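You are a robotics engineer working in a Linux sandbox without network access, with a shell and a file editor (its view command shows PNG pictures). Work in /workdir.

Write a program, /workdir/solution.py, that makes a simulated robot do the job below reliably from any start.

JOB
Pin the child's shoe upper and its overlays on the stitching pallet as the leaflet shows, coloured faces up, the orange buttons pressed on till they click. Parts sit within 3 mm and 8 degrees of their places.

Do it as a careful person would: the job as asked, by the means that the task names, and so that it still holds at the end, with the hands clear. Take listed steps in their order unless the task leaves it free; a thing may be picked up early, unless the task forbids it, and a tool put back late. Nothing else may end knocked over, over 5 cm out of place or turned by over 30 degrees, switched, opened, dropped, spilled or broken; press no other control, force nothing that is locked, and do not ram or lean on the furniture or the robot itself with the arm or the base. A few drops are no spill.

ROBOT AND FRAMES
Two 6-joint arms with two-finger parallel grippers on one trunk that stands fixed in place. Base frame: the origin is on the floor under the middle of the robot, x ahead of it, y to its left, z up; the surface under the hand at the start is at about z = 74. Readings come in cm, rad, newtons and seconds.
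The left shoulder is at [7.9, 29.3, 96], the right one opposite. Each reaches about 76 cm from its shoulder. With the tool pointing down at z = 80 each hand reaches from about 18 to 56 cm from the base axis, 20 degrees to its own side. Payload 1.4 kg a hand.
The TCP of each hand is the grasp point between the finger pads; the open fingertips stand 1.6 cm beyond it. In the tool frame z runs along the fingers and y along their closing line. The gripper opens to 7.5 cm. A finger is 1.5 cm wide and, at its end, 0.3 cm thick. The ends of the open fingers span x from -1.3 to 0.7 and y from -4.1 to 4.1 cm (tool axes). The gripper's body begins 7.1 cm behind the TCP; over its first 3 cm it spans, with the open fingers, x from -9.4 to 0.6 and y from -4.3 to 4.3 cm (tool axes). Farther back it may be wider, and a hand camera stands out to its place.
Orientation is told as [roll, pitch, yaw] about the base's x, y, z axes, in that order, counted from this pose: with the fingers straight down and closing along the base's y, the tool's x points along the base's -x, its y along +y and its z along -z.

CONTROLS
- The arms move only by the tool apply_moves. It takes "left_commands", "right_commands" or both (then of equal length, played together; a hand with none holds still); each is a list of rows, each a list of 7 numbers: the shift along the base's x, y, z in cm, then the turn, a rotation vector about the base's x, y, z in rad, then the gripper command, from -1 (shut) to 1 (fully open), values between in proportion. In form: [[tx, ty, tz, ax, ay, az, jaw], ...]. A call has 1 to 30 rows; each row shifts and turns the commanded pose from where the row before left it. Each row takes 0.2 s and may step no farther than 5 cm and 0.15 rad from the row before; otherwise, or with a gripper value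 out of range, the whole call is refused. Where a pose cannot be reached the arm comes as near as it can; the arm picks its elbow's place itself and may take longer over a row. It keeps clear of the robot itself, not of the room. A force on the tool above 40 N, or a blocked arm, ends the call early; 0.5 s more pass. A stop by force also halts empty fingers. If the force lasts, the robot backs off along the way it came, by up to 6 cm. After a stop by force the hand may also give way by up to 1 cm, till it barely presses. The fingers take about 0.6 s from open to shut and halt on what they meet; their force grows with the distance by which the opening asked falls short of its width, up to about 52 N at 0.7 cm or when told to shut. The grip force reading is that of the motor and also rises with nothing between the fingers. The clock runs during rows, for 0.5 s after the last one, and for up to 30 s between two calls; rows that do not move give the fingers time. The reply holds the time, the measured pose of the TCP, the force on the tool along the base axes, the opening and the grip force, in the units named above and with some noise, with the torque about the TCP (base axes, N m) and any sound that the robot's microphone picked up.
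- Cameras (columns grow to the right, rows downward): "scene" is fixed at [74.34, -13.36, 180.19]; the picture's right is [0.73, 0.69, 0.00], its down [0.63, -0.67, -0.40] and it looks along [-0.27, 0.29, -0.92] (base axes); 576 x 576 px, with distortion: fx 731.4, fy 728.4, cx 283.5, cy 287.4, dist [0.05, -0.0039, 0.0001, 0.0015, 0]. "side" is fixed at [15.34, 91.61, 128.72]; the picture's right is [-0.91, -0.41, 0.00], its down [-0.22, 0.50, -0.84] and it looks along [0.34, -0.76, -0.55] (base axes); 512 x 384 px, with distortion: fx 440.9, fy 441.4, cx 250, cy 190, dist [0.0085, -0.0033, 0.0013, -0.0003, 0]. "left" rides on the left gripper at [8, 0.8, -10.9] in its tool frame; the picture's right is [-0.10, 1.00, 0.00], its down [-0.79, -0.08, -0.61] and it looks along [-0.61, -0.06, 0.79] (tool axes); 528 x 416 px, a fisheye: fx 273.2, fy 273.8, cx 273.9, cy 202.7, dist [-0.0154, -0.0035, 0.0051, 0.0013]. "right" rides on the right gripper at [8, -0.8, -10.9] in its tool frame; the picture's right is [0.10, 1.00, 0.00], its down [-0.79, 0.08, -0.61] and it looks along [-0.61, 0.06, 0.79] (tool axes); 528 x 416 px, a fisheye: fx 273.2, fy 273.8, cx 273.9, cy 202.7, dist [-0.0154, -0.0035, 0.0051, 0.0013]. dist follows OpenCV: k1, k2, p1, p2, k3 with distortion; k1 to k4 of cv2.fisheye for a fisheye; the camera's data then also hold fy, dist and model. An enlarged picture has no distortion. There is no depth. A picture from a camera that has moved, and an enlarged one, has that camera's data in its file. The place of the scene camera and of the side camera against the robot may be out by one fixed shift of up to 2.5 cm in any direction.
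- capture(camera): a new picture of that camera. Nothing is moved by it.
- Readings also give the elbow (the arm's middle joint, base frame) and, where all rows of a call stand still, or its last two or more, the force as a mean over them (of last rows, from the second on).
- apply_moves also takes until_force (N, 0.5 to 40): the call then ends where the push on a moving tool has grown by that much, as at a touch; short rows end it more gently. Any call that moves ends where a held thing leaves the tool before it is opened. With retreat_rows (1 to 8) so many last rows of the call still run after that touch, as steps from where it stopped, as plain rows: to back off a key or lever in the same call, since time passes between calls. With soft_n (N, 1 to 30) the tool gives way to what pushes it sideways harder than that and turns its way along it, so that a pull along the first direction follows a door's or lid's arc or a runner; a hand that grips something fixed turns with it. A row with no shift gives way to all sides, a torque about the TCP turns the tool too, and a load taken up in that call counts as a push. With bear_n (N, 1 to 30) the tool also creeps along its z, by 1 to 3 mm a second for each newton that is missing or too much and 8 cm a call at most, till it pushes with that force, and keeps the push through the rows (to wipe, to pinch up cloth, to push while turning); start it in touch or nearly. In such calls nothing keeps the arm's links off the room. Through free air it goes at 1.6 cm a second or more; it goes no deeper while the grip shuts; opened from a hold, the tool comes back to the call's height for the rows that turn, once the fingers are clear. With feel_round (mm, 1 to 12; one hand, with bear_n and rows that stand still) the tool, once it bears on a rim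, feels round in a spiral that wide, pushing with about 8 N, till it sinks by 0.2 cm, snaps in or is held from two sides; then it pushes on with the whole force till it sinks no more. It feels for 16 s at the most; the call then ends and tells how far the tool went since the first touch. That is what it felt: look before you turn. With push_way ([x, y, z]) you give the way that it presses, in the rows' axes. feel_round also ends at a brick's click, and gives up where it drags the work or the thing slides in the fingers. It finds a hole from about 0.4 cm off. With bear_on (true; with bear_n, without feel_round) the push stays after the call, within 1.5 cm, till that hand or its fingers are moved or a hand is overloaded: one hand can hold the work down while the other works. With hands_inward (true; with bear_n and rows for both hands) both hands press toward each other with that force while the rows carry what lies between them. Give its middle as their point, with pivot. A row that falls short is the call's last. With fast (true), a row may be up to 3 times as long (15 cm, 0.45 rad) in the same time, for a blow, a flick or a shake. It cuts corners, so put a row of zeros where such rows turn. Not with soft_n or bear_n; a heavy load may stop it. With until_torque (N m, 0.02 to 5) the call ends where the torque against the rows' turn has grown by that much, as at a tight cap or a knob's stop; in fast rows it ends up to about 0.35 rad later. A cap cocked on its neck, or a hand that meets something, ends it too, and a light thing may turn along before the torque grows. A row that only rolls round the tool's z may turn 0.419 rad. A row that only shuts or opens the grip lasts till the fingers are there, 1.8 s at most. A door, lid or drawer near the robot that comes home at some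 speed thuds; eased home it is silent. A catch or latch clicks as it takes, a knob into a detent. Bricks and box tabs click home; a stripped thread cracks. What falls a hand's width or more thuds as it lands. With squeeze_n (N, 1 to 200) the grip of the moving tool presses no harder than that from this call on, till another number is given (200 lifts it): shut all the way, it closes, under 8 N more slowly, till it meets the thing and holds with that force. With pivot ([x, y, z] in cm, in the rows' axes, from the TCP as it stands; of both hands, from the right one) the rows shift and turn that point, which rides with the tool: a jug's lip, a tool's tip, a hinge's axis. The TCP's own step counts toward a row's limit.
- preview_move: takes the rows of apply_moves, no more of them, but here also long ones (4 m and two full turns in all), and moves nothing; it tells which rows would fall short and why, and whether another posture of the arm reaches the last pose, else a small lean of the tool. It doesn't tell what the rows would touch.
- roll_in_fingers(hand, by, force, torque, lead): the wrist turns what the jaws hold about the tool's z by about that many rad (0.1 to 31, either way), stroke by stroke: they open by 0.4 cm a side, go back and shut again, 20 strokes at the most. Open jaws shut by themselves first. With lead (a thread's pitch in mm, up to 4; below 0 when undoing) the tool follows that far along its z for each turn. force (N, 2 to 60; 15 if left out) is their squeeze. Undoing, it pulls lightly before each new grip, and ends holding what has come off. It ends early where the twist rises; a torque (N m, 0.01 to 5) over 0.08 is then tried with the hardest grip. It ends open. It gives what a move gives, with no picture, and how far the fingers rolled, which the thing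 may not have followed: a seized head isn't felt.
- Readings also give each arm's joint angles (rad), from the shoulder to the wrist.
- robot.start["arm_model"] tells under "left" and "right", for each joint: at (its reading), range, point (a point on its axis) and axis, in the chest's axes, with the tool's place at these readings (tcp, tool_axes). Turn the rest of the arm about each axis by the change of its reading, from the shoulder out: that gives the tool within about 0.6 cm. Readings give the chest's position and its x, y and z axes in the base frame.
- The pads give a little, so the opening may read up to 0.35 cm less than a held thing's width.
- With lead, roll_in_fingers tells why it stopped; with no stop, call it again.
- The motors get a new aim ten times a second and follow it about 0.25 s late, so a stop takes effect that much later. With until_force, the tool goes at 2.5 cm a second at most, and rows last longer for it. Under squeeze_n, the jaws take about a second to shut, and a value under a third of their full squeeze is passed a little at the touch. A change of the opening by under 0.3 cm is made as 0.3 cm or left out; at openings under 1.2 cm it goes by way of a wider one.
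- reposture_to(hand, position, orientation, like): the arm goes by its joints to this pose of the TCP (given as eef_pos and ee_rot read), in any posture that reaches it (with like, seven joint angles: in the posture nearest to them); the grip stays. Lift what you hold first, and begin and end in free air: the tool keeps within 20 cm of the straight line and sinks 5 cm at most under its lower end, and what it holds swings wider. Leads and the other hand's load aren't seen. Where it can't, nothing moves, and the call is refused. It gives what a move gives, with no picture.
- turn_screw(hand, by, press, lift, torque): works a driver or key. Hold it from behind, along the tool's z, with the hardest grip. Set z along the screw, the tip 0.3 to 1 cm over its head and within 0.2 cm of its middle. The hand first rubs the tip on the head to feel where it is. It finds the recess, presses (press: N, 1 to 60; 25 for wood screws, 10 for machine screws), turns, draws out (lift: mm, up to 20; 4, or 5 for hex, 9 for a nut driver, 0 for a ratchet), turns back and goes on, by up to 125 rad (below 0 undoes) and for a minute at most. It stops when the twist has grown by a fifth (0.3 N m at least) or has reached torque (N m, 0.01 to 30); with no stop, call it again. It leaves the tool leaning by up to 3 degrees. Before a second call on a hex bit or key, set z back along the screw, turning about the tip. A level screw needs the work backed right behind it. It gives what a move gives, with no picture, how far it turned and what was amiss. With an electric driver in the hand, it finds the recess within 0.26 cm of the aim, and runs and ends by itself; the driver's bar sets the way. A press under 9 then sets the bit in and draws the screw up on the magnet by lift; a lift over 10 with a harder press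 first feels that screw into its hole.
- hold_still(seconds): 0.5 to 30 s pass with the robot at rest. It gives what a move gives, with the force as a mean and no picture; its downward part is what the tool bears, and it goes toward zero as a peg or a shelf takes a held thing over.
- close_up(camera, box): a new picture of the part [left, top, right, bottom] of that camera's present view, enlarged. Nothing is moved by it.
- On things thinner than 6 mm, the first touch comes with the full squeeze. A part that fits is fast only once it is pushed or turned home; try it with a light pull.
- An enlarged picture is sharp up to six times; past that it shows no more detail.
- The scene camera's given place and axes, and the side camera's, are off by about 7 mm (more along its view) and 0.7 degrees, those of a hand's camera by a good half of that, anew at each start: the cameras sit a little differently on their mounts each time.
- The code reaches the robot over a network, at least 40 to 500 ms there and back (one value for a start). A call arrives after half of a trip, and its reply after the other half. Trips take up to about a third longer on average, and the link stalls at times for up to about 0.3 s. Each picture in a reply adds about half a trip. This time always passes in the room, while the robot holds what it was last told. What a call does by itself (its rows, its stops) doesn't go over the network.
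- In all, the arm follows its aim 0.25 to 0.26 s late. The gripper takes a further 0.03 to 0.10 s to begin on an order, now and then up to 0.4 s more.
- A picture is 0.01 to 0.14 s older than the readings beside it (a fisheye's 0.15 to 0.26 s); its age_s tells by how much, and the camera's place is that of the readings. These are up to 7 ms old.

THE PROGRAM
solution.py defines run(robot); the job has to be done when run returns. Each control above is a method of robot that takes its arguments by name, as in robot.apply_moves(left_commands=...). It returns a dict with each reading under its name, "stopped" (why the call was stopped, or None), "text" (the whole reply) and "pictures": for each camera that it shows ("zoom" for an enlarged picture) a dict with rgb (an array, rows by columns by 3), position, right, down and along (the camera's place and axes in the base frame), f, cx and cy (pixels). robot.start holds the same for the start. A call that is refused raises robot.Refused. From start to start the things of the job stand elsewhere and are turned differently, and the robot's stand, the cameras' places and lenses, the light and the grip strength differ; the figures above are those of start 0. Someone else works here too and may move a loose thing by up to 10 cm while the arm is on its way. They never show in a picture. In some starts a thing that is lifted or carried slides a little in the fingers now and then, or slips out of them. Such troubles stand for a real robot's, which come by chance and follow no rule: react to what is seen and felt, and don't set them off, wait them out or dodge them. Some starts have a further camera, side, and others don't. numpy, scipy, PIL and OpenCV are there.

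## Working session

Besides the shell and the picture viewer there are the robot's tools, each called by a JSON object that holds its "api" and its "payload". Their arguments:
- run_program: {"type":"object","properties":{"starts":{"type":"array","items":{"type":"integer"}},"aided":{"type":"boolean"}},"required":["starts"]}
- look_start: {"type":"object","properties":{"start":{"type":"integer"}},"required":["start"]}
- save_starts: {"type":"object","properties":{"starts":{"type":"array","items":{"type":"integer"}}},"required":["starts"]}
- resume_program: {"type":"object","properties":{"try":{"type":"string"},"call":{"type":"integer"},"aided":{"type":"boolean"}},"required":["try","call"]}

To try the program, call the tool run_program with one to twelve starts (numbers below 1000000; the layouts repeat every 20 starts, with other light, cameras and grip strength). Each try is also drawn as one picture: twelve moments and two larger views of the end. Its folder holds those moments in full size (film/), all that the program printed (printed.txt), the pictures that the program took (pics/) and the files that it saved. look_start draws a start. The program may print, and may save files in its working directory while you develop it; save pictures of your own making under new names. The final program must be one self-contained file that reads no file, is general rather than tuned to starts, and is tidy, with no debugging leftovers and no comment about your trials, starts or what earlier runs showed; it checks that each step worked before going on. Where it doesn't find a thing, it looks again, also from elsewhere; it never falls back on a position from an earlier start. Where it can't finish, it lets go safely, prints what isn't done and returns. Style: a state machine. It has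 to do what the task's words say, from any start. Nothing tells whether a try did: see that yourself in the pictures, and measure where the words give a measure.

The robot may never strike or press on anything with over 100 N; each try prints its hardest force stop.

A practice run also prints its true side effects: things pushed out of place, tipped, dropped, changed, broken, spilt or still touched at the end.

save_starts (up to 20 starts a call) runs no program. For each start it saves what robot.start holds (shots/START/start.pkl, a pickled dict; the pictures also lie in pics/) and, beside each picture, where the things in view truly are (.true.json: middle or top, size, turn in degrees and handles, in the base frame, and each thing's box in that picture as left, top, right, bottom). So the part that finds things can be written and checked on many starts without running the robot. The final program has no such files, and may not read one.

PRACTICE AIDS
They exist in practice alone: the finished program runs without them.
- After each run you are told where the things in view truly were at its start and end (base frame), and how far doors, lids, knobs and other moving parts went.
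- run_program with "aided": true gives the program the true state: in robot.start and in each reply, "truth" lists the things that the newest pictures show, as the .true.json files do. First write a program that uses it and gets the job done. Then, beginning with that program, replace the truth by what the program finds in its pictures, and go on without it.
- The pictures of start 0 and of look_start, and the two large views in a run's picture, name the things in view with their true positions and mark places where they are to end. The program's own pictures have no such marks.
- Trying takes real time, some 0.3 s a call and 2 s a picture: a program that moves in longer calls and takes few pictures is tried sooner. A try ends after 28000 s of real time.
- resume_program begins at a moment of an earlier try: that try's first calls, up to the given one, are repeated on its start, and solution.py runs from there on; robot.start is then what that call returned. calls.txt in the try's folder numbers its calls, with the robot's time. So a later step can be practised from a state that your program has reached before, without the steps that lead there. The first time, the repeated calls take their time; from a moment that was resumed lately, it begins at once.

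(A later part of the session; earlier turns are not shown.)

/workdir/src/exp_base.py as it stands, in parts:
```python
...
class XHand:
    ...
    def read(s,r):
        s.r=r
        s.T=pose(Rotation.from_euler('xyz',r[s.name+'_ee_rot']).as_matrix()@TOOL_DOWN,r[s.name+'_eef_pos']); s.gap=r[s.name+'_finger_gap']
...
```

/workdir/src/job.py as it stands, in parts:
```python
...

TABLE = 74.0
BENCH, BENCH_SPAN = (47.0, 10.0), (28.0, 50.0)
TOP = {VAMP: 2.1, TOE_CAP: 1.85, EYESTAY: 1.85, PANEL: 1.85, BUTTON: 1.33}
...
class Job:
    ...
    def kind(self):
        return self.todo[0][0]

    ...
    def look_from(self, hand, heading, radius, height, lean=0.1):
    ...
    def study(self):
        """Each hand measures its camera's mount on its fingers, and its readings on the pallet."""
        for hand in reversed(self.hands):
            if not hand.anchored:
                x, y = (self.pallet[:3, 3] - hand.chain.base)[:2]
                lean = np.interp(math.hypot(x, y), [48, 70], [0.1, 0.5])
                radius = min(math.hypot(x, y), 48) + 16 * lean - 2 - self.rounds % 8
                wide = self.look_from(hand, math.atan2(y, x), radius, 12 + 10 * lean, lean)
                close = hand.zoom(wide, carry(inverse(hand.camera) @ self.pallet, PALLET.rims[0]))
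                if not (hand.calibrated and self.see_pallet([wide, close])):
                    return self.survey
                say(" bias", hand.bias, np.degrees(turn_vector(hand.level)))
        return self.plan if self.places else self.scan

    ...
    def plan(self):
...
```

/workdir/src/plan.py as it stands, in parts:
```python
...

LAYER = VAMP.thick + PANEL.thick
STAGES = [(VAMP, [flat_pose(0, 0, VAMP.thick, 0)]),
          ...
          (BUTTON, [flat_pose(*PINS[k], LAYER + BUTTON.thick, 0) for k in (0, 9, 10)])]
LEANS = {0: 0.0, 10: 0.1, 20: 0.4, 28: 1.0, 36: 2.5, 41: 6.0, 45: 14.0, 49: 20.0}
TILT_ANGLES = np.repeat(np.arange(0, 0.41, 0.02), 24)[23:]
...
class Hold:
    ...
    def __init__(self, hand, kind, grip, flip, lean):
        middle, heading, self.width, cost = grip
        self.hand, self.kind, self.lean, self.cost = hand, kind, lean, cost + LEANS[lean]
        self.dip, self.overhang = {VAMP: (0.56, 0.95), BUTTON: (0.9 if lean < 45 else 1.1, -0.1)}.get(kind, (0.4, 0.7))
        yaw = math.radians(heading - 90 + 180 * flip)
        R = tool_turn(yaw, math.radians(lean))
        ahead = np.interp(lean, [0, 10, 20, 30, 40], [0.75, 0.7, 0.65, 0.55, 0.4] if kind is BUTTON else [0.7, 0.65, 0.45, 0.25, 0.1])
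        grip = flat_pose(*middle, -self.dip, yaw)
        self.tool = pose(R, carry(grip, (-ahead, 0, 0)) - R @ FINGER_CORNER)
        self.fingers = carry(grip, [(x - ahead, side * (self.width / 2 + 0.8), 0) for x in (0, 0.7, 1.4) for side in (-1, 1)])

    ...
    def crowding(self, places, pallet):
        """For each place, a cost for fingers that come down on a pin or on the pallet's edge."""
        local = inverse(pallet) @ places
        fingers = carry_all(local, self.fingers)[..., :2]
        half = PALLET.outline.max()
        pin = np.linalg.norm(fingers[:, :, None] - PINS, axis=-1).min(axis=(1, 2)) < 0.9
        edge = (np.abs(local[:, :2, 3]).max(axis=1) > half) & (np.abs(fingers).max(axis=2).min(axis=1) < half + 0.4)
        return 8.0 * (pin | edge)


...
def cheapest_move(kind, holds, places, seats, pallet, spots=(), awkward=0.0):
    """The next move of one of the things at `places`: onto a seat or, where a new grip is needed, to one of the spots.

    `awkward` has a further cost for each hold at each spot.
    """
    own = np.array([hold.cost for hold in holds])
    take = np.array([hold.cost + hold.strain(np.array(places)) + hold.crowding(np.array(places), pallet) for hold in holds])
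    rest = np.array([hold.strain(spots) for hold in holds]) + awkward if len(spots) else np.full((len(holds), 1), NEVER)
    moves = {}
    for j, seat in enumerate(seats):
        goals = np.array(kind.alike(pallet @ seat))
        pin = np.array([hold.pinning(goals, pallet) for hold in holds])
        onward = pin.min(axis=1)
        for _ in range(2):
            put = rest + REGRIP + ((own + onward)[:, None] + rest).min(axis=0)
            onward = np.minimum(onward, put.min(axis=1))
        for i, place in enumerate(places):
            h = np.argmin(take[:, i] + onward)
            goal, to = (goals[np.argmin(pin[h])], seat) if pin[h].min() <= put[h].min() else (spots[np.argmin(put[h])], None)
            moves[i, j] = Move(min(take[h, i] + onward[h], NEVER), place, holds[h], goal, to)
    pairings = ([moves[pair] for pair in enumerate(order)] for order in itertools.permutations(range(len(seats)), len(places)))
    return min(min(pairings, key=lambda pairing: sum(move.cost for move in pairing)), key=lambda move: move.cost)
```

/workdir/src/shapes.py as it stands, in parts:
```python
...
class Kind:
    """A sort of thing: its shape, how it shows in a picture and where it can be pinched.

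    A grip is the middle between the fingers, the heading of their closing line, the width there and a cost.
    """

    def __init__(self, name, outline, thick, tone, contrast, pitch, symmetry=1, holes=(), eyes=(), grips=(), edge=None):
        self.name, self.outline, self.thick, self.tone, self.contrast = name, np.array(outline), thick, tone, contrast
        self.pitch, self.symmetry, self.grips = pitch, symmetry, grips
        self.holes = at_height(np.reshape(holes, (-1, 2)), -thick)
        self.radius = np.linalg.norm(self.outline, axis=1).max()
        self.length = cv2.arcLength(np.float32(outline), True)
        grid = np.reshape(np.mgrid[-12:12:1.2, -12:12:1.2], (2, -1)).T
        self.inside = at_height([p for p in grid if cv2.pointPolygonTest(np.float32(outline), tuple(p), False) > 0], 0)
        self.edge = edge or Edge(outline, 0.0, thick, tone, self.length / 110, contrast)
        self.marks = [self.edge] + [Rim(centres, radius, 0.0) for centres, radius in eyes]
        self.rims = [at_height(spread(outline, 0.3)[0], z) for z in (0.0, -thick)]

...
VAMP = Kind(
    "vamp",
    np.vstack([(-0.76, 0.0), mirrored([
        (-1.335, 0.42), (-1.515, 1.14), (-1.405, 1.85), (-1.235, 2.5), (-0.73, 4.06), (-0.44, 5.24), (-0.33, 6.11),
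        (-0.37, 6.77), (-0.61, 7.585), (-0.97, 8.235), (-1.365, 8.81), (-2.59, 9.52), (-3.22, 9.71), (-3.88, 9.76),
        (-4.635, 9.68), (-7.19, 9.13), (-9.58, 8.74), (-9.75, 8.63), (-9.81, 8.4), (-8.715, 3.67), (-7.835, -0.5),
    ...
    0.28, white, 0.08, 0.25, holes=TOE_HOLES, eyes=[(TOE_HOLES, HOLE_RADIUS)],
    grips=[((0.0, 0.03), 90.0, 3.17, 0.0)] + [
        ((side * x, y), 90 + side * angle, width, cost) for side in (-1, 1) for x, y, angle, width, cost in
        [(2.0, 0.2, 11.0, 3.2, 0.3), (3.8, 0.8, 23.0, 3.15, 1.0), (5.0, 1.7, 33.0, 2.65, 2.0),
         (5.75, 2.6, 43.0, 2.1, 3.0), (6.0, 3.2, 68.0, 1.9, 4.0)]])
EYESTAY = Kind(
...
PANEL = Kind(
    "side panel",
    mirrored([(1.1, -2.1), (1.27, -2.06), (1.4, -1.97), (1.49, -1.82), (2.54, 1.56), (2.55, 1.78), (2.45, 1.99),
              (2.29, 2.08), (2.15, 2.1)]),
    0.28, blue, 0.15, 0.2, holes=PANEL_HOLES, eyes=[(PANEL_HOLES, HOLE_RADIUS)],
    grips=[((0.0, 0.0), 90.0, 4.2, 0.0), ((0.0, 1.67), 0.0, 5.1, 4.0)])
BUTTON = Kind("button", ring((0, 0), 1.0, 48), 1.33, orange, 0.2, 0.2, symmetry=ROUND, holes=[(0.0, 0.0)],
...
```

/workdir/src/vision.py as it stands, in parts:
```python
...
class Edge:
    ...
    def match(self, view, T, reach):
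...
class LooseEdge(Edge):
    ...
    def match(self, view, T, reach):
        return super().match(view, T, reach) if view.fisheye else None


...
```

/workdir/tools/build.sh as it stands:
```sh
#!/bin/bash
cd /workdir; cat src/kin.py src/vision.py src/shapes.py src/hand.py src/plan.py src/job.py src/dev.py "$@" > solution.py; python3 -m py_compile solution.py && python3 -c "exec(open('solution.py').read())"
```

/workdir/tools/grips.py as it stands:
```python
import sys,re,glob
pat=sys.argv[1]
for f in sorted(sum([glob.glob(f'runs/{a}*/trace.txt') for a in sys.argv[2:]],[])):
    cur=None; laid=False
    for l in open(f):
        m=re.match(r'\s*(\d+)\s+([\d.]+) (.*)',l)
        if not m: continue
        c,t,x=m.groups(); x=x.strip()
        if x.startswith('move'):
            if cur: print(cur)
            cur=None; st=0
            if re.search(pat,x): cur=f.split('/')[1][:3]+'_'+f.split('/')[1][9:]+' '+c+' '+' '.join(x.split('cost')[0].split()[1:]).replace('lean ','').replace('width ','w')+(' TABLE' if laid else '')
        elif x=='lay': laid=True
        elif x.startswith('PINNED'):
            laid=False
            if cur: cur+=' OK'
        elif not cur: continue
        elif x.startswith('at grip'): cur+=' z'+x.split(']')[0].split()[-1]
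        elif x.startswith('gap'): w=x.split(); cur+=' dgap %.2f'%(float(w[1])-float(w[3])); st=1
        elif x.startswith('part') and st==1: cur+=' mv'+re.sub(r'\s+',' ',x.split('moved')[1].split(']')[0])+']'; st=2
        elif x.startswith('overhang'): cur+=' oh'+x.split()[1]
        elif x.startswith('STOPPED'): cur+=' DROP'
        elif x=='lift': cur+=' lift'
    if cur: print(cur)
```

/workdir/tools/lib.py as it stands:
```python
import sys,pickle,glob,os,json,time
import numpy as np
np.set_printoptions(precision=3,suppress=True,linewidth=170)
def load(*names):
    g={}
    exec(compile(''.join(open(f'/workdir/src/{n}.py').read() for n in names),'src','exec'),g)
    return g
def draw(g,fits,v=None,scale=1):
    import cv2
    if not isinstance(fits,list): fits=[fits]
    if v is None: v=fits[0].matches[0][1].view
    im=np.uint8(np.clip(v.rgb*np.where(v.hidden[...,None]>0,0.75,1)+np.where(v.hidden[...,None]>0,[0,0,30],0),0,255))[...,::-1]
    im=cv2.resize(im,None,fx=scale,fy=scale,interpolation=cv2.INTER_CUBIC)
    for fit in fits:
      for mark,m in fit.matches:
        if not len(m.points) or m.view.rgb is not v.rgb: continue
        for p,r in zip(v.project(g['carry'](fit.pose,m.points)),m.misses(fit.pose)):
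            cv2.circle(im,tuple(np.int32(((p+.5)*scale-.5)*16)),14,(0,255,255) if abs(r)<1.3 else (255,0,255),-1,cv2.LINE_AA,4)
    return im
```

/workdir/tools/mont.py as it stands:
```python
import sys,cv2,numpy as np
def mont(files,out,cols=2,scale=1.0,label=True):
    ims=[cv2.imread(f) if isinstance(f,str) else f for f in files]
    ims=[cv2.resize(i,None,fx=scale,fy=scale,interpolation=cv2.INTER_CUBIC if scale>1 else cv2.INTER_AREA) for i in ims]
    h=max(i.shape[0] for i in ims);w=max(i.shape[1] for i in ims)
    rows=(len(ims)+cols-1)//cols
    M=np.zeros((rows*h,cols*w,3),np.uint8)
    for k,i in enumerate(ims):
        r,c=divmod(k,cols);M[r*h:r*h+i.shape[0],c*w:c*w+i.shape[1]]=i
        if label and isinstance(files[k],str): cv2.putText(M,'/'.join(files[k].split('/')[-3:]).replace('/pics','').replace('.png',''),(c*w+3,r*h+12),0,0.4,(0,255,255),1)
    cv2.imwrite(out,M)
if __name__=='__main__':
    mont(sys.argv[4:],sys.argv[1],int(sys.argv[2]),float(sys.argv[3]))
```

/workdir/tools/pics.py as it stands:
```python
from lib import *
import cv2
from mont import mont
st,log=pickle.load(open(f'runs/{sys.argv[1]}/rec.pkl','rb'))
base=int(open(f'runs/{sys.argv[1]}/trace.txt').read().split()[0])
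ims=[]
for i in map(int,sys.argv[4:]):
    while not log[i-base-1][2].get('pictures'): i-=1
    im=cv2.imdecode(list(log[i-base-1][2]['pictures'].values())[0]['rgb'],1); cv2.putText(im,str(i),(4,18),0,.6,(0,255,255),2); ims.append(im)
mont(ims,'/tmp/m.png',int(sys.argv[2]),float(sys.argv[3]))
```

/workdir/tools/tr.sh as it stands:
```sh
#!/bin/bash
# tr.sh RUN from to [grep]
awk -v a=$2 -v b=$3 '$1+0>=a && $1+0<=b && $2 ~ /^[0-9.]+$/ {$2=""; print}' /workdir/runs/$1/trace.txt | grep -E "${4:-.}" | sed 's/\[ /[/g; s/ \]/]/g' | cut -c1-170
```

```bash
cd /workdir; sed -i "s/w=x.split(); cur+=' dgap %.2f'%(float(w\[1\])-float(w\[3\]))/w=x.split(); cur+=' dgap %.2f'%(float(w[1])-float(w[w.index('width')+1]))/" tools/grips.py; python3 tools/grips.py "toe cap" 011 012 | sed 's/toe cap //'; python3 tools/grips.py "eyestay|panel" 012 | grep -E "TABLE" ;  python3 tools/grips.py "." 012 | grep -v "lift"
```

```text
011_100 65 left 36 w3.2 z-0.1 dgap -0.01 mv [ 0.47 -0.02 0.09] oh0.46 OK
011_101 66 right 36 w3.2 z0.09 dgap -0.05 mv [-0.01 -0.18 0.15] oh0.36 OK
011_102 186 right 41 w1.9 z-0.04 dgap -0.26 mv [-0.66 0.02 0.37] oh0.31
011_102 236 left 20 w3.17 TABLE z0.21 dgap -0.09 mv [-0.05 0.31 0.11] oh0.17 OK
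011_103 74 right 41 w1.9 z-0.08 dgap -0.17 mv [-0.87 -0.18 -0.3 ] oh0.33
011_103 113 left 10 w3.17 TABLE z0.45 dgap -3.17
011_103 151 left 0 w3.17 TABLE z1.06 dgap -3.17
011_103 188 left 20 w3.17 TABLE DROP
011_103 211 left 0 w3.2 TABLE z0.94 dgap -3.20
011_103 238 left 10 w3.2 TABLE z0.87 dgap -3.20
011_103 263 left 10 w3.2 TABLE z0.82 dgap -3.20
011_103 305 left 20 w3.2 TABLE DROP
011_103 329 left 0 w3.2 TABLE z1.05 dgap -3.20
011_103 354 left 20 w3.2 TABLE DROP
011_103 378 left 0 w3.2 TABLE DROP
011_103 402 left 28 w3.17 TABLE DROP
011_103 441 left 28 w3.2 TABLE DROP
011_103 464 left 10 w3.15 TABLE z1.09 dgap -3.15
011_111 126 left 41 w3.15 z0.08 dgap -0.15 mv [-0.03 -0.01 0.1 ] oh0.26
011_111 160 left 20 w3.17 TABLE z0.34 dgap -0.09 mv [ 0.03 -0.12 0.07] oh0.01 OK
011_112 115 right 28 w3.2 z-0.27 dgap -0.03 mv [ 0.05 -0.1 0.23] oh0.83
011_112 151 left 28 w3.15 TABLE z0.11 dgap -0.64
011_112 178 left 28 w2.65 TABLE z0.01 DROP
011_112 203 left 36 w3.15 TABLE z0.12 dgap -0.62
011_112 227 left 20 w2.65 TABLE z0.05 dgap -0.31 DROP
011_112 255 left 20 w2.1 TABLE z-0.06 dgap -0.36 DROP
011_112 283 left 28 w3.15 TABLE z0.02 dgap -0.49 DROP
011_112 310 left 28 w2.1 TABLE z0.04 dgap -0.52 DROP
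011_112 337 left 28 w2.65 TABLE z-0.09 dgap -0.59 DROP
011_112 364 left 36 w2.65 TABLE z0.05 dgap -0.55 DROP
011_112 393 left 20 w1.9 TABLE z0.23 dgap -0.35
011_112 425 left 36 w3.15 TABLE z0.04 dgap -0.17 mv [-0.52 0.32 0.03] oh0.26 OK
011_115 301 right 36 w3.2 z-0.06 dgap -0.05 mv [-0.01 -0.08 0.23] oh0.57 OK
011_116 98 right 36 w3.2 z0.02 dgap -0.03 mv [ 0.03 -0.18 0.49] oh0.80
011_116 139 right 36 w3.15 TABLE z0.07 dgap -0.18 mv [0.08 0.13 0.11] oh0.21
011_116 407 right 36 w3.2 TABLE z-0.23 dgap -0.03 mv [ 0.02 -0.18 0.08] oh0.56 OK
012_100 86 left 36 w3.15 z-0.06 dgap -0.02 mv [ 0.03 -0.1 0.6 ] oh0.63 lift OK
012_102 130 right 36 w3.15 z0.03 dgap -0.11 mv [ 0.07 -0.05 0.4 ] oh0.55 lift OK
012_103 78 right 36 w3.2 z-0.19 dgap -0.03 mv [ 0.05 -0.02 0.11] oh0.44 lift OK
012_105 71 right 36 w3.2 z-0.12 dgap -0.02 mv [-0.07 -0.02 0.41] oh0.66 lift OK
012_107 71 right 28 w3.2 z0.03 dgap -0.04 mv [ 0.2 -0.09 0.2 ] oh0.33 lift OK
012_111 89 right 36 w3.17 z0.11 dgap -0.01 mv [0.18 0.09 0.6 ] oh0.63 lift
012_111 126 left 20 w3.17 TABLE z0.27 dgap -0.13 mv [ 0.24 0. -0.03] oh-0.15 lift OK
012_112 113 right 28 w3.2 z0.03 dgap -0.03 mv [ 0.22 -0.08 0.22] oh0.33 lift
012_112 148 left 28 w3.15 TABLE z0.14 dgap -0.62 mv [ 1.16 -0.26 0.11]
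012_112 170 left 28 w2.65 TABLE z0.1 dgap -0.39 mv [ 0.54 -0.08 -0.19] oh-0.21 lift DROP
012_112 195 left 20 w2.65 TABLE z0.07 dgap -0.27 mv [-0.02 0.03 -0.08] oh-0.00 lift DROP
012_112 230 left 36 w3.2 TABLE z0.02 dgap -0.08 mv [-0.27 0.01 -0.07] oh0.06 lift OK
012_117 113 right 36 w1.9 z-0.1 dgap -0.15 mv [-0.16 -0.15 0.24] oh0.34 lift OK
012_102 521 side panel left 20 w4.2 TABLE z0.15 dgap -0.10 mv [-0.24 -0.05 0.01] oh-0.02 lift OK
012_103 337 side panel left 28 w4.2 TABLE z0.19 dgap -0.08 mv [-0.17 0.04 0.01] oh-0.06 lift OK
012_107 306 side panel left 20 w4.2 TABLE z0.15 dgap -0.08 mv [-0.19 -0.11 -0.02] oh-0.04 lift OK
012_112 483 side panel left 10 w4.2 TABLE
012_112 500 side panel left 20 w4.2 TABLE z-0.11 dgap -0.09 mv [-0.1 0.21 0.05] oh0.28 lift OK
012_117 208 eyestay left 28 w1.8 TABLE z0.16 dgap -0.09 mv [-0.05 -0.01 0.03] oh-0.01 lift OK
012_117 381 side panel left 28 w4.2 TABLE z0.17 dgap -0.09 mv [-0.14 0.01 0.03] oh-0.02 lift OK
012_117 469 side panel left 36 w4.2 TABLE z0.15 dgap -0.10 mv [ 0.19 0.02 -0.06] oh-0.08 lift OK
012_100 248 side panel left 20 w4.2 z-0.05 dgap -0.07 mv [0.03 0.07 0.49] oh0.74
012_102 205 eyestay left 28 w1.8 z0.03 dgap -0.08 mv [ 0.28 -0.02 0.65] oh0.91
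012_105 188 eyestay left 20 w1.8 z-0.32 dgap -0.09 mv [ 0.03 -0.05 0.25] oh0.76
012_112 148 toe cap left 28 w3.15 TABLE z0.14 dgap -0.62 mv [ 1.16 -0.26 0.11]
012_112 483 side panel left 10 w4.2 TABLE
012_117 541 button left 10 w2.0 z-0.12 dgap -0.07 mv [0.02 0.12 0.26] oh-0.07
012_117 723 button right 36 w2.0
```

```bash
cd /workdir; python3 tools/grips.py "." 012 | grep -v TABLE | grep " oh" | awk '{k=$3; for(i=1;i<=NF;i++){if($i~/^oh/)o=substr($i,3); if($i~/^z/)z=substr($i,2); if($i~/^(left|right)$/)l=$(i+1)}; printf "%s %s %s %s\n",k,l,z,o}' | sort -k1,1 -k2,2n | awk '{a[$1]=a[$1]" "$2":"$3"/"$4} END{for(k in a)print k,a[k]}'; python3 tools/pics.py 012_start117 4 0.6 11 12 46 47
```

```text
side  20:-0./0.21 20:-0.02/0.49 20:-0.05/0.74 20:-0.06/0.61 20:-0.09/0.44 20:-0.16/0.37 20:-0.18/0.65 20:0.06/0.14 20:0.12/0.00 28:-0.01/0.54 28:-0.07/0.24 28:-0.08/0.33 28:0.09/0.33 36:-0.04/0.50 36:-0.09/0.40 36:-0.15/0.44 36:0.05/0.54
eyestay  10:-0./0.25 10:0.01/0.48 10:0.13/0.34 20:-0.06/0.44 20:-0.32/0.76 20:0.05/0.33 20:0.09/0.24 28:-0.02/0.32 28:-0.08/0.33 28:-0.14/0.52 28:0.01/0.13 28:0.03/0.91 28:0.04/0.13 28:0.13/0.22 36:-0.14/0.30 36:-0.14/0.43 36:-0.22/0.39 36:0.1/0.44
button  0:-0.03/-0.38 0:-0.1/-0.27 0:-0.13/-0.20 0:0.06/-0.43 10:-0.04/-0.26 10:-0.11/-0.23 10:-0.12/-0.07 10:-0.13/-0.14 10:0.01/-0.30 10:0.01/-0.44 10:0.02/-0.32 10:0.05/-0.18 10:0.07/-0.46 20:-0.04/-0.32 20:-0.04/-0.33 20:-0.16/-0.24 20:-0.21/-0.18 20:-0.31/-0.14 20:0.09/-0.49 20:0.1/-0.41 28:-0.15/-0.22 28:-0.2/-0.24 28:0.03/-0.36 36:0.13/-0.50
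vamp  10:-0.02/0.40 10:-0.04/0.26 10:-0.18/0.49 10:0.03/0.30 20:-0.07/0.42 20:-0.07/0.46 20:-0.15/0.39 20:-0.2/0.49
toe  28:0.03/0.33 28:0.03/0.33 36:-0.06/0.63 36:-0.1/0.34 36:-0.12/0.66 36:-0.19/0.44 36:0.03/0.55 36:0.11/0.63
```

View /tmp/m.png

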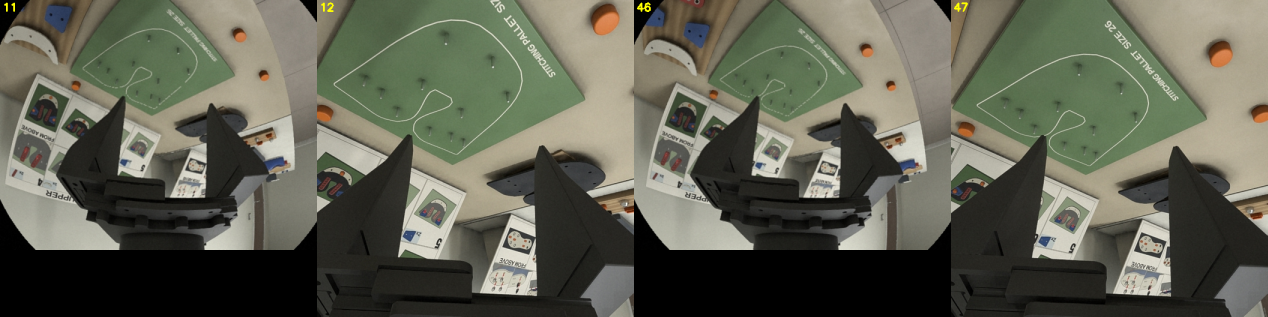

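```bash
cd /workdir; tools/tr.sh 012_start102 60 130 "steer|miss|align|lower" | cut -c1-70 | head -40; tools/tr.sh 012_start102 644 786 "miss|lower|lift_off|force" | cut -c1-90
```

```text
60  steer [0.06 0.14 -0.16] 0.16
64  steer [-0.03 0.06 -0.03] 0.08
69  steer [0.02 0.08 -0.08] 0.11
72  steer [-0.01 0.1 0.05] 0.11
78  steer [0.01 -0.04 0.03] 0.05
80  miss [0.04 0.03] mean [0.03 0.02] z 1.95 1.99
86  steer [-0.03 -0.09 -0.01] 0.12
92  steer [-0.01 -0.05 -0.12] 0.07
97  steer [0.06 0.08 -0.05] 0.11
103  steer [0.08 -0.15 0.03] 0.18
109  steer [0.05 0.09 0.04] 0.13
111  miss [0.09 0.01] mean [0.07 0.01] z 1.69 1.76
111  lower
111  miss [0.09 0.01] mean [0.07 0.01] z 1.69 1.76
119  miss [0.14 0.07] mean [0.12 0.05] z 0.9 1.02
673  miss [-0.08 -0.28] mean [-0.08 -0.28] z 3.28 3.28
677  miss [0.26 0.09] mean [0.26 0.09] z 2.47 2.47
693  miss [-0.12 0.02] mean [-0.12 0.02] z 1.55 1.55
707  miss [0.07 0.03] mean [0.07 0.03] z 1.76 1.76
707  lower
707  miss [0.07 0.03] mean [0.07 0.03] z 1.76 1.76
711  force [5.7, -1.0, 3.3]
713  miss [-0.05 0.2] mean [-0.05 0.2] z 1.4 1.4
713  lift_off
721  miss [-0.23 -0.28] mean [-0.23 -0.28] z 2.55 2.55
732  miss [0.08 0.06] mean [0.08 0.06] z 1.89 1.89
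756  miss [-0.06 -0.03] mean [-0.06 -0.03] z 1.41 1.41
756  lower
756  miss [-0.06 -0.03] mean [-0.06 -0.03] z 1.41 1.41
762  force [-8.6, 2.4, 1.5]
764  miss [-0.03 0.05] mean [-0.03 0.05] z 0.83 0.83
```

```bash
cd /workdir; for r in 111:388:477 117:208:276 117:627:723; do IFS=: read a b c <<< $r; echo == $r; tools/tr.sh 012_start$a $b $c "miss|lower|lift_off|force|pallet" | cut -c1-110; done; grep -h "pressed" runs/012_*/trace.txt | grep True | awk '{print $4}' | sort | uniq -c
```

```text
== 111:388:477
415  pallet [61.58 21.16 74.44] [(87, 87), (9, 14), (74, 107)] doubt 0.017 True
415  miss [-0.12 -0.11] mean [-0.12 -0.11] z 4.13 4.13
419  pallet [61.58 21.32 75.] [(78, 78), (6, 12), (49, 93)] doubt 0.023 True
419  miss [0.15 -0.11] mean [0.15 -0.11] z 2.03 2.03
428  pallet [61.57 21.32 75.03] [(77, 77), (7, 12), (50, 91)] doubt 0.023 True
428  miss [-0.05 -0.03] mean [-0.05 -0.03] z 1.63 1.63
428  lower
428  miss [-0.05 -0.03] mean [-0.05 -0.03] z 1.63 1.63
430  force [-2.1, 1.0, 2.9]
432  pallet [61.58 21.32 74.94] [(75, 75), (7, 12), (46, 88)] doubt 0.022 True
432  miss [-0.16 -0.06] mean [-0.16 -0.06] z 1.34 1.34
432  lift_off
437  pallet [61.6 21.38 75.1] [(78, 78), (9, 14), (55, 95)] doubt 0.017 True
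437  miss [0.37 -0.23] mean [0.37 -0.23] z 2.81 2.81
442  pallet [61.58 21.32 74.93] [(79, 79), (9, 14), (55, 97)] doubt 0.016 True
442  miss [-0.07 -0.05] mean [-0.07 -0.05] z 2.38 2.38
452  pallet [61.58 21.39 75.04] [(77, 77), (7, 12), (52, 93)] doubt 0.022 True
452  miss [0.02 0.01] mean [0.02 0.01] z 1.54 1.54
452  lower
452  miss [0.02 0.01] mean [0.02 0.01] z 1.54 1.54
454  force [-1.0, 0.5, 1.4]
456  pallet [61.6 21.26 74.96] [(74, 74), (6, 12), (45, 86)] doubt 0.015 True
456  miss [0. -0.01] mean [0. -0.01] z 0.98 0.98
475  scene pallet [61.58 21.33 74.13] 0.95
== 117:208:276
237  pallet [54.22 10.02 74.86] [(62, 67), (18, 20), (95, 106)] doubt 0.011 True
237  miss [0.04 -0.21] mean [-0.01 -0.21] z 3.54 3.59
242  pallet [54.14 10.03 74.99] [(62, 64), (14, 16), (91, 106)] doubt 0.016 True
242  miss [0.01 0.02] mean [0.01 0.02] z 2.14 2.15
248  pallet [54.11 10.06 74.98] [(60, 63), (14, 16), (90, 106)] doubt 0.017 True
248  miss [0.06 0.02] mean [0.04 0.02] z 1.79 1.81
248  lower
248  miss [0.06 0.02] mean [0.04 0.02] z 1.79 1.81
251  force [-0.6, -0.1, 3.0]
253  pallet [54.14 10.06 74.96] [(57, 62), (14, 16), (90, 107)] doubt 0.017 True
253  miss [0.04 0.13] mean [0.03 0.13] z 1.45 1.46
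253  lift_off
257  pallet [54.13 10.07 75.04] [(60, 64), (14, 16), (91, 106)] doubt 0.017 True
257  miss [-0.18 -0.32] mean [-0.17 -0.32] z 2.62 2.7
261  pallet [54.12 10.05 74.96] [(59, 63), (14, 16), (92, 107)] doubt 0.018 True
261  miss [-0.03 -0.01] mean [-0.02 -0.01] z 1.83 1.84
261  lower
261  miss [-0.03 -0.01] mean [-0.02 -0.01] z 1.83 1.84
263  force [-3.0, 0.0, 1.7]
265  pallet [54.1 10.05 75.] [(58, 64), (13, 18), (89, 106)] doubt 0.018 True
265  miss [-0.08 -0.03] mean [-0.08 -0.03] z 1.17 1.2
271  pallet [54.11 10.05 75.08] [(61, 64), (16, 18), (97, 113)] doubt 0.015 True
275  scene pallet [54.16 10.05 75.86] 0.88
== 117:627:723
650  pallet [54.04 9.5 74.84] [(71, 78), (17, 26), (84, 117)] doubt 0.016 True
650  miss [-0.5 0.05] mean [-0.5 0.05] z 3.59 3.59
654  pallet [54.12 9.98 74.98] [(66, 76), (6, 16), (74, 107)] doubt 0.025 True
654  miss [-0.07 -0.1] mean [-0.07 -0.1] z 1.93 1.93
668  pallet [54.17 10.1 75.02] [(62, 73), (6, 14), (78, 110)] doubt 0.026 True
668  miss [0.03 -0.03] mean [0.03 -0.03] z 1.65 1.65
668  lower
668  miss [0.03 -0.03] mean [0.03 -0.03] z 1.65 1.65
670  force [-3.1, 0.9, 2.5]
672  pallet [54.15 10.01 74.98] [(58, 70), (6, 16), (74, 111)] doubt 0.027 True
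672  miss [0.03 0.15] mean [0.03 0.15] z 1.42 1.42
672  lift_off
677  pallet [54.11 10.07 75.05] [(75, 83), (6, 18), (76, 109)] doubt 0.022 True
677  miss [-0.14 -0.44] mean [-0.14 -0.44] z 2.68 2.68
692  pallet [54.16 10.02 74.97] [(65, 76), (8, 16), (74, 108)] doubt 0.026 True
692  miss [-0.1 -0.09] mean [-0.1 -0.09] z 1.85 1.85
696  pallet [54.17 10.06 75.] [(61, 71), (6, 14), (77, 111)] doubt 0.026 True
696  miss [0.02 -0.07] mean [0.02 -0.07] z 1.49 1.49
696  lower
696  miss [0.02 -0.07] mean [0.02 -0.07] z 1.49 1.49
699  force [-0.6, 0.5, 0.2]
701  pallet [54.13 10. 74.99] [(58, 68), (6, 14), (74, 108)] doubt 0.028 True
701  miss [-0.07 -0.01] mean [-0.07 -0.01] z 1.18 1.18
722  scene pallet [54.2 10.04 75.97] 0.85
      3 1.4
      9 2.0999999999999996
      9 2.8
      2 3.5
```

```bash
cd /workdir; grep -c "left the tool" runs/0{09,10,11,12}*/trace.txt | grep -v ":0"; grep -H -B3 "left the tool" runs/0{09,10,11}*/trace.txt | grep -v "start112" | cut -c1-170 | head -40; python3 - <<'E'
import glob,re,numpy as np
for f in sorted(glob.glob('/workdir/runs/012*/trace.txt')):
    st=None;o=[]
    for l in open(f):
        m=re.match(r'\s*(\d+)\s+([\d.]+) (.*)',l)
        if not m: continue
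        c,t,x=m.groups(); x=x.strip()
        if ' ' not in x: st=x
        if x.startswith('move'): kind=x.split()[1]
        if x.startswith('part') and st in('lift','align','lay'):
            v=np.array(x.split('moved [')[1].split(']')[0].split(),float)
            if np.linalg.norm(v)>0.2: o.append('%s:%s:%s%s'%(c,kind[:3],st,v))
    print(f.split('/')[3],*o)
E
```

```text
runs/009_start1/trace.txt:2
runs/009_start6/trace.txt:1
runs/009_start9/trace.txt:1
runs/011_start112/trace.txt:6
runs/012_start112/trace.txt:2
runs/009_start1/trace.txt-638 826.3  part [59.2  15.45 77.9 ] tilt [ 0.3 -2. ] moved [ 0.01 -0.02 -0.07] [(107, 107)] doubt 0.014
runs/009_start1/trace.txt-638 826.3  pallet [54.9   7.48 75.52] [(74, 77), (6, 14)] doubt 0.017
runs/009_start1/trace.txt-638 826.3  miss [-0.24 -0.11] mean [-0.24 -0.11] z 0.77 0.77
runs/009_start1/trace.txt:639 829.3 STOPPED stopped in row 5 (left hand): the held thing left the tool; the commanded pose is now the measured one
--
runs/009_start1/trace.txt-673 876.4  part [58.5  16.18 77.96] tilt [ 0.1 -2.5] moved [ 0.02 -0.04 -0.11] [(110, 110)] doubt 0.013
runs/009_start1/trace.txt-673 876.4  pallet [54.73  7.97 75.51] [(74, 79), (6, 16)] doubt 0.017
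runs/009_start1/trace.txt-673 876.4  miss [-0.24 -0.11] mean [-0.24 -0.11] z 0.75 0.75
runs/009_start1/trace.txt:674 879.5 STOPPED stopped in row 4 (left hand): the held thing left the tool; the commanded pose is now the measured one
--
runs/009_start6/trace.txt-163 184.2  part [38.89  9.3  78.74] tilt [-0.4  1.9] moved [ 0.04 -0.48 -0.22] [(116, 139), (23, 24)] doubt 0.013
runs/009_start6/trace.txt-163 184.2  pallet [46.07  9.7  74.98] [(81, 81), (20, 22)] doubt 0.010
runs/009_start6/trace.txt-163 184.2  miss [0.57 0.02] mean [0.54 0.02] z 3.43 3.71
runs/009_start6/trace.txt:164 187.7 STOPPED stopped in row 6 (right hand): the held thing left the tool; the commanded pose is now the measured one
--
runs/009_start9/trace.txt-698 807.2  pallet [42.31  3.09 75.57] [(53, 100), (6, 20)] doubt 0.043
runs/009_start9/trace.txt-698 807.2 put_back
runs/009_start9/trace.txt-699 810.5 lay
runs/009_start9/trace.txt:700 812.3 STOPPED stopped in row 5 (right hand): the held thing left the tool; the commanded pose is now the measured one
--
--
--
--
--
--
012_start100
012_start102 602:but:align[ 0.03  0.05 -0.31]
012_start103
012_start105
012_start107
012_start111 147:toe:lift[-0.1  -0.32  0.16]
012_start112
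012_start117grep: runs/010*/trace.txt: No such file or directory
grep: runs/010*/trace.txt: No such file or directory
```

```bash
cd /workdir; python3 - <<'E'
p=open('src/shapes.py').read()
p=p.replace('''    A grip is the middle between the fingers, the heading of their closing line, the width there and a cost.
    """

    def __init__(self, name, outline, thick, tone, contrast, pitch, symmetry=1, holes=(), eyes=(), grips=(), edge=None):''','''    A grip is the middle between the fingers, the heading of their closing line, the width there and a cost.
    `tapered` grips are those on edges that are not parallel.
    """

    def __init__(self, name, outline, thick, tone, contrast, pitch, symmetry=1, holes=(), eyes=(), grips=(), tapered=(), edge=None):''')
p=p.replace("self.pitch, self.symmetry, self.grips = pitch, symmetry, grips","self.pitch, self.symmetry, self.grips, self.tapered = pitch, symmetry, [*grips, *tapered], tapered")
p=p.replace('''    grips=[((0.0, 0.03), 90.0, 3.17, 0.0)] + [
        ((side * x, y), 90 + side * angle, width, cost) for side in (-1, 1) for x, y, angle, width, cost in
        [(2.0, 0.2, 11.0, 3.2, 0.3), (3.8, 0.8, 23.0, 3.15, 1.0), (5.0, 1.7, 33.0, 2.65, 2.0),
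         (5.75, 2.6, 43.0, 2.1, 3.0), (6.0, 3.2, 68.0, 1.9, 4.0)]])''','''    grips=[((0.0, 0.03), 90.0, 3.17, 0.0), ((-2.0, 0.2), 79.0, 3.2, 0.3), ((2.0, 0.2), 101.0, 3.2, 0.3)],
    tapered=[((side * x, y), 90 + side * angle, width, cost) for side in (-1, 1) for x, y, angle, width, cost in
             [(3.8, 0.8, 23.0, 3.15, 1.0), (5.0, 1.7, 33.0, 2.65, 2.5), (5.75, 2.6, 43.0, 2.1, 3.5), (6.0, 3.2, 68.0, 1.9, 4.5)]])''')
p=p.replace("grips=[((0.0, 0.0), 90.0, 4.2, 0.0), ((0.0, 1.67), 0.0, 5.1, 4.0)])","grips=[((0.0, 0.0), 90.0, 4.2, 0.0)], tapered=[((0.0, 1.67), 0.0, 5.1, 4.0)])")
open('src/shapes.py','w').write(p)

p=open('src/plan.py').read()
p=p.replace("41: 6.0, 45: 14.0, 49: 20.0}","41: 6.0, 45: 14.0, 48: 22.0, 50: 28.0, 52: 34.0, 54: 40.0}")
p=p.replace("LAYER = VAMP.thick + PANEL.thick","TABLE, LAYER = 74.0, VAMP.thick + PANEL.thick")
p=p.replace('''        self.dip, self.overhang =''','''        self.off_table = 15.0 * (grip in kind.tapered)
        self.dip, self.overhang =''')
p=p.replace('''        """For each place, a cost for fingers that come down on a pin or on the pallet's edge."""''','''        """For each place, a cost for fingers that come down on a pin, on the pallet's edge or, on a taper, on the table."""''')
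p=p.replace("        return 8.0 * (pin | edge)","        return 8.0 * (pin | edge) + self.off_table * (places[:, 2, 3] < TABLE + self.kind.thick + 0.7)")
p=p.replace("own = np.array([hold.cost for hold in holds])","own = np.array([hold.cost + hold.off_table for hold in holds])")
open('src/plan.py','w').write(p)

p=open('src/job.py').read()
p=p.replace("TABLE = 74.0\n","")
p=p.replace("wide = self.look_from(hand, math.atan2(y, x), radius, 12 + 10 * lean, lean)","heading = math.atan2(y, x) + 0.08 * (self.rounds % 3 - 1)\n                wide = self.look_from(hand, heading, radius, 12 + 10 * lean, lean)")
open('src/job.py','w').write(p)
E
grep -n "TABLE" tools/*.py | head; PYTHONPATH=$PYTHONPATH:tools python3 tools/plan3.py 17 12 0 11; tools/build.sh
```

```text
tools/grips.py:12:            if re.search(pat,x): cur=f.split('/')[1][:3]+'_'+f.split('/')[1][9:]+' '+c+' '+' '.join(x.split('cost')[0].split()[1:]).replace('lean ','').replace('width ','w')+(' TABLE' if laid else '')
17 va:l20/3 to:r36/13 ey:l36/8 ey:r36/12 si:r0/11>(39,-9) si:l28/4 si:r0/16>(39,-9) si:l36/8 bu:l10/2 bu:l28/4 bu:r50/45>(38,5) bu:r36/7 28s
12 va:l10/9>(52,41) va:l20/2 to:r28/21>(36,-1) to:l36/11 ey:l28/4 ey:l36/7 si:r28/4 si:r20/9>(36,5) si:l10/2 bu:l0/2 bu:l20/2 bu:l28/5 23s
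0 va:l10/2 to:r41/17>(34,-13) to:l20/2 ey:l10/2 ey:l20/2 si:l20/3 si:l36/7 bu:l10/1 bu:l10/2 bu:l10/2 19s
11 va:l20/4 to:r36/17>(37,16) to:l20/3 ey:l20/4 ey:l0/14 si:l20/4 si:l36/18 bu:l10/2 bu:l20/3 bu:l36/8 20s
```

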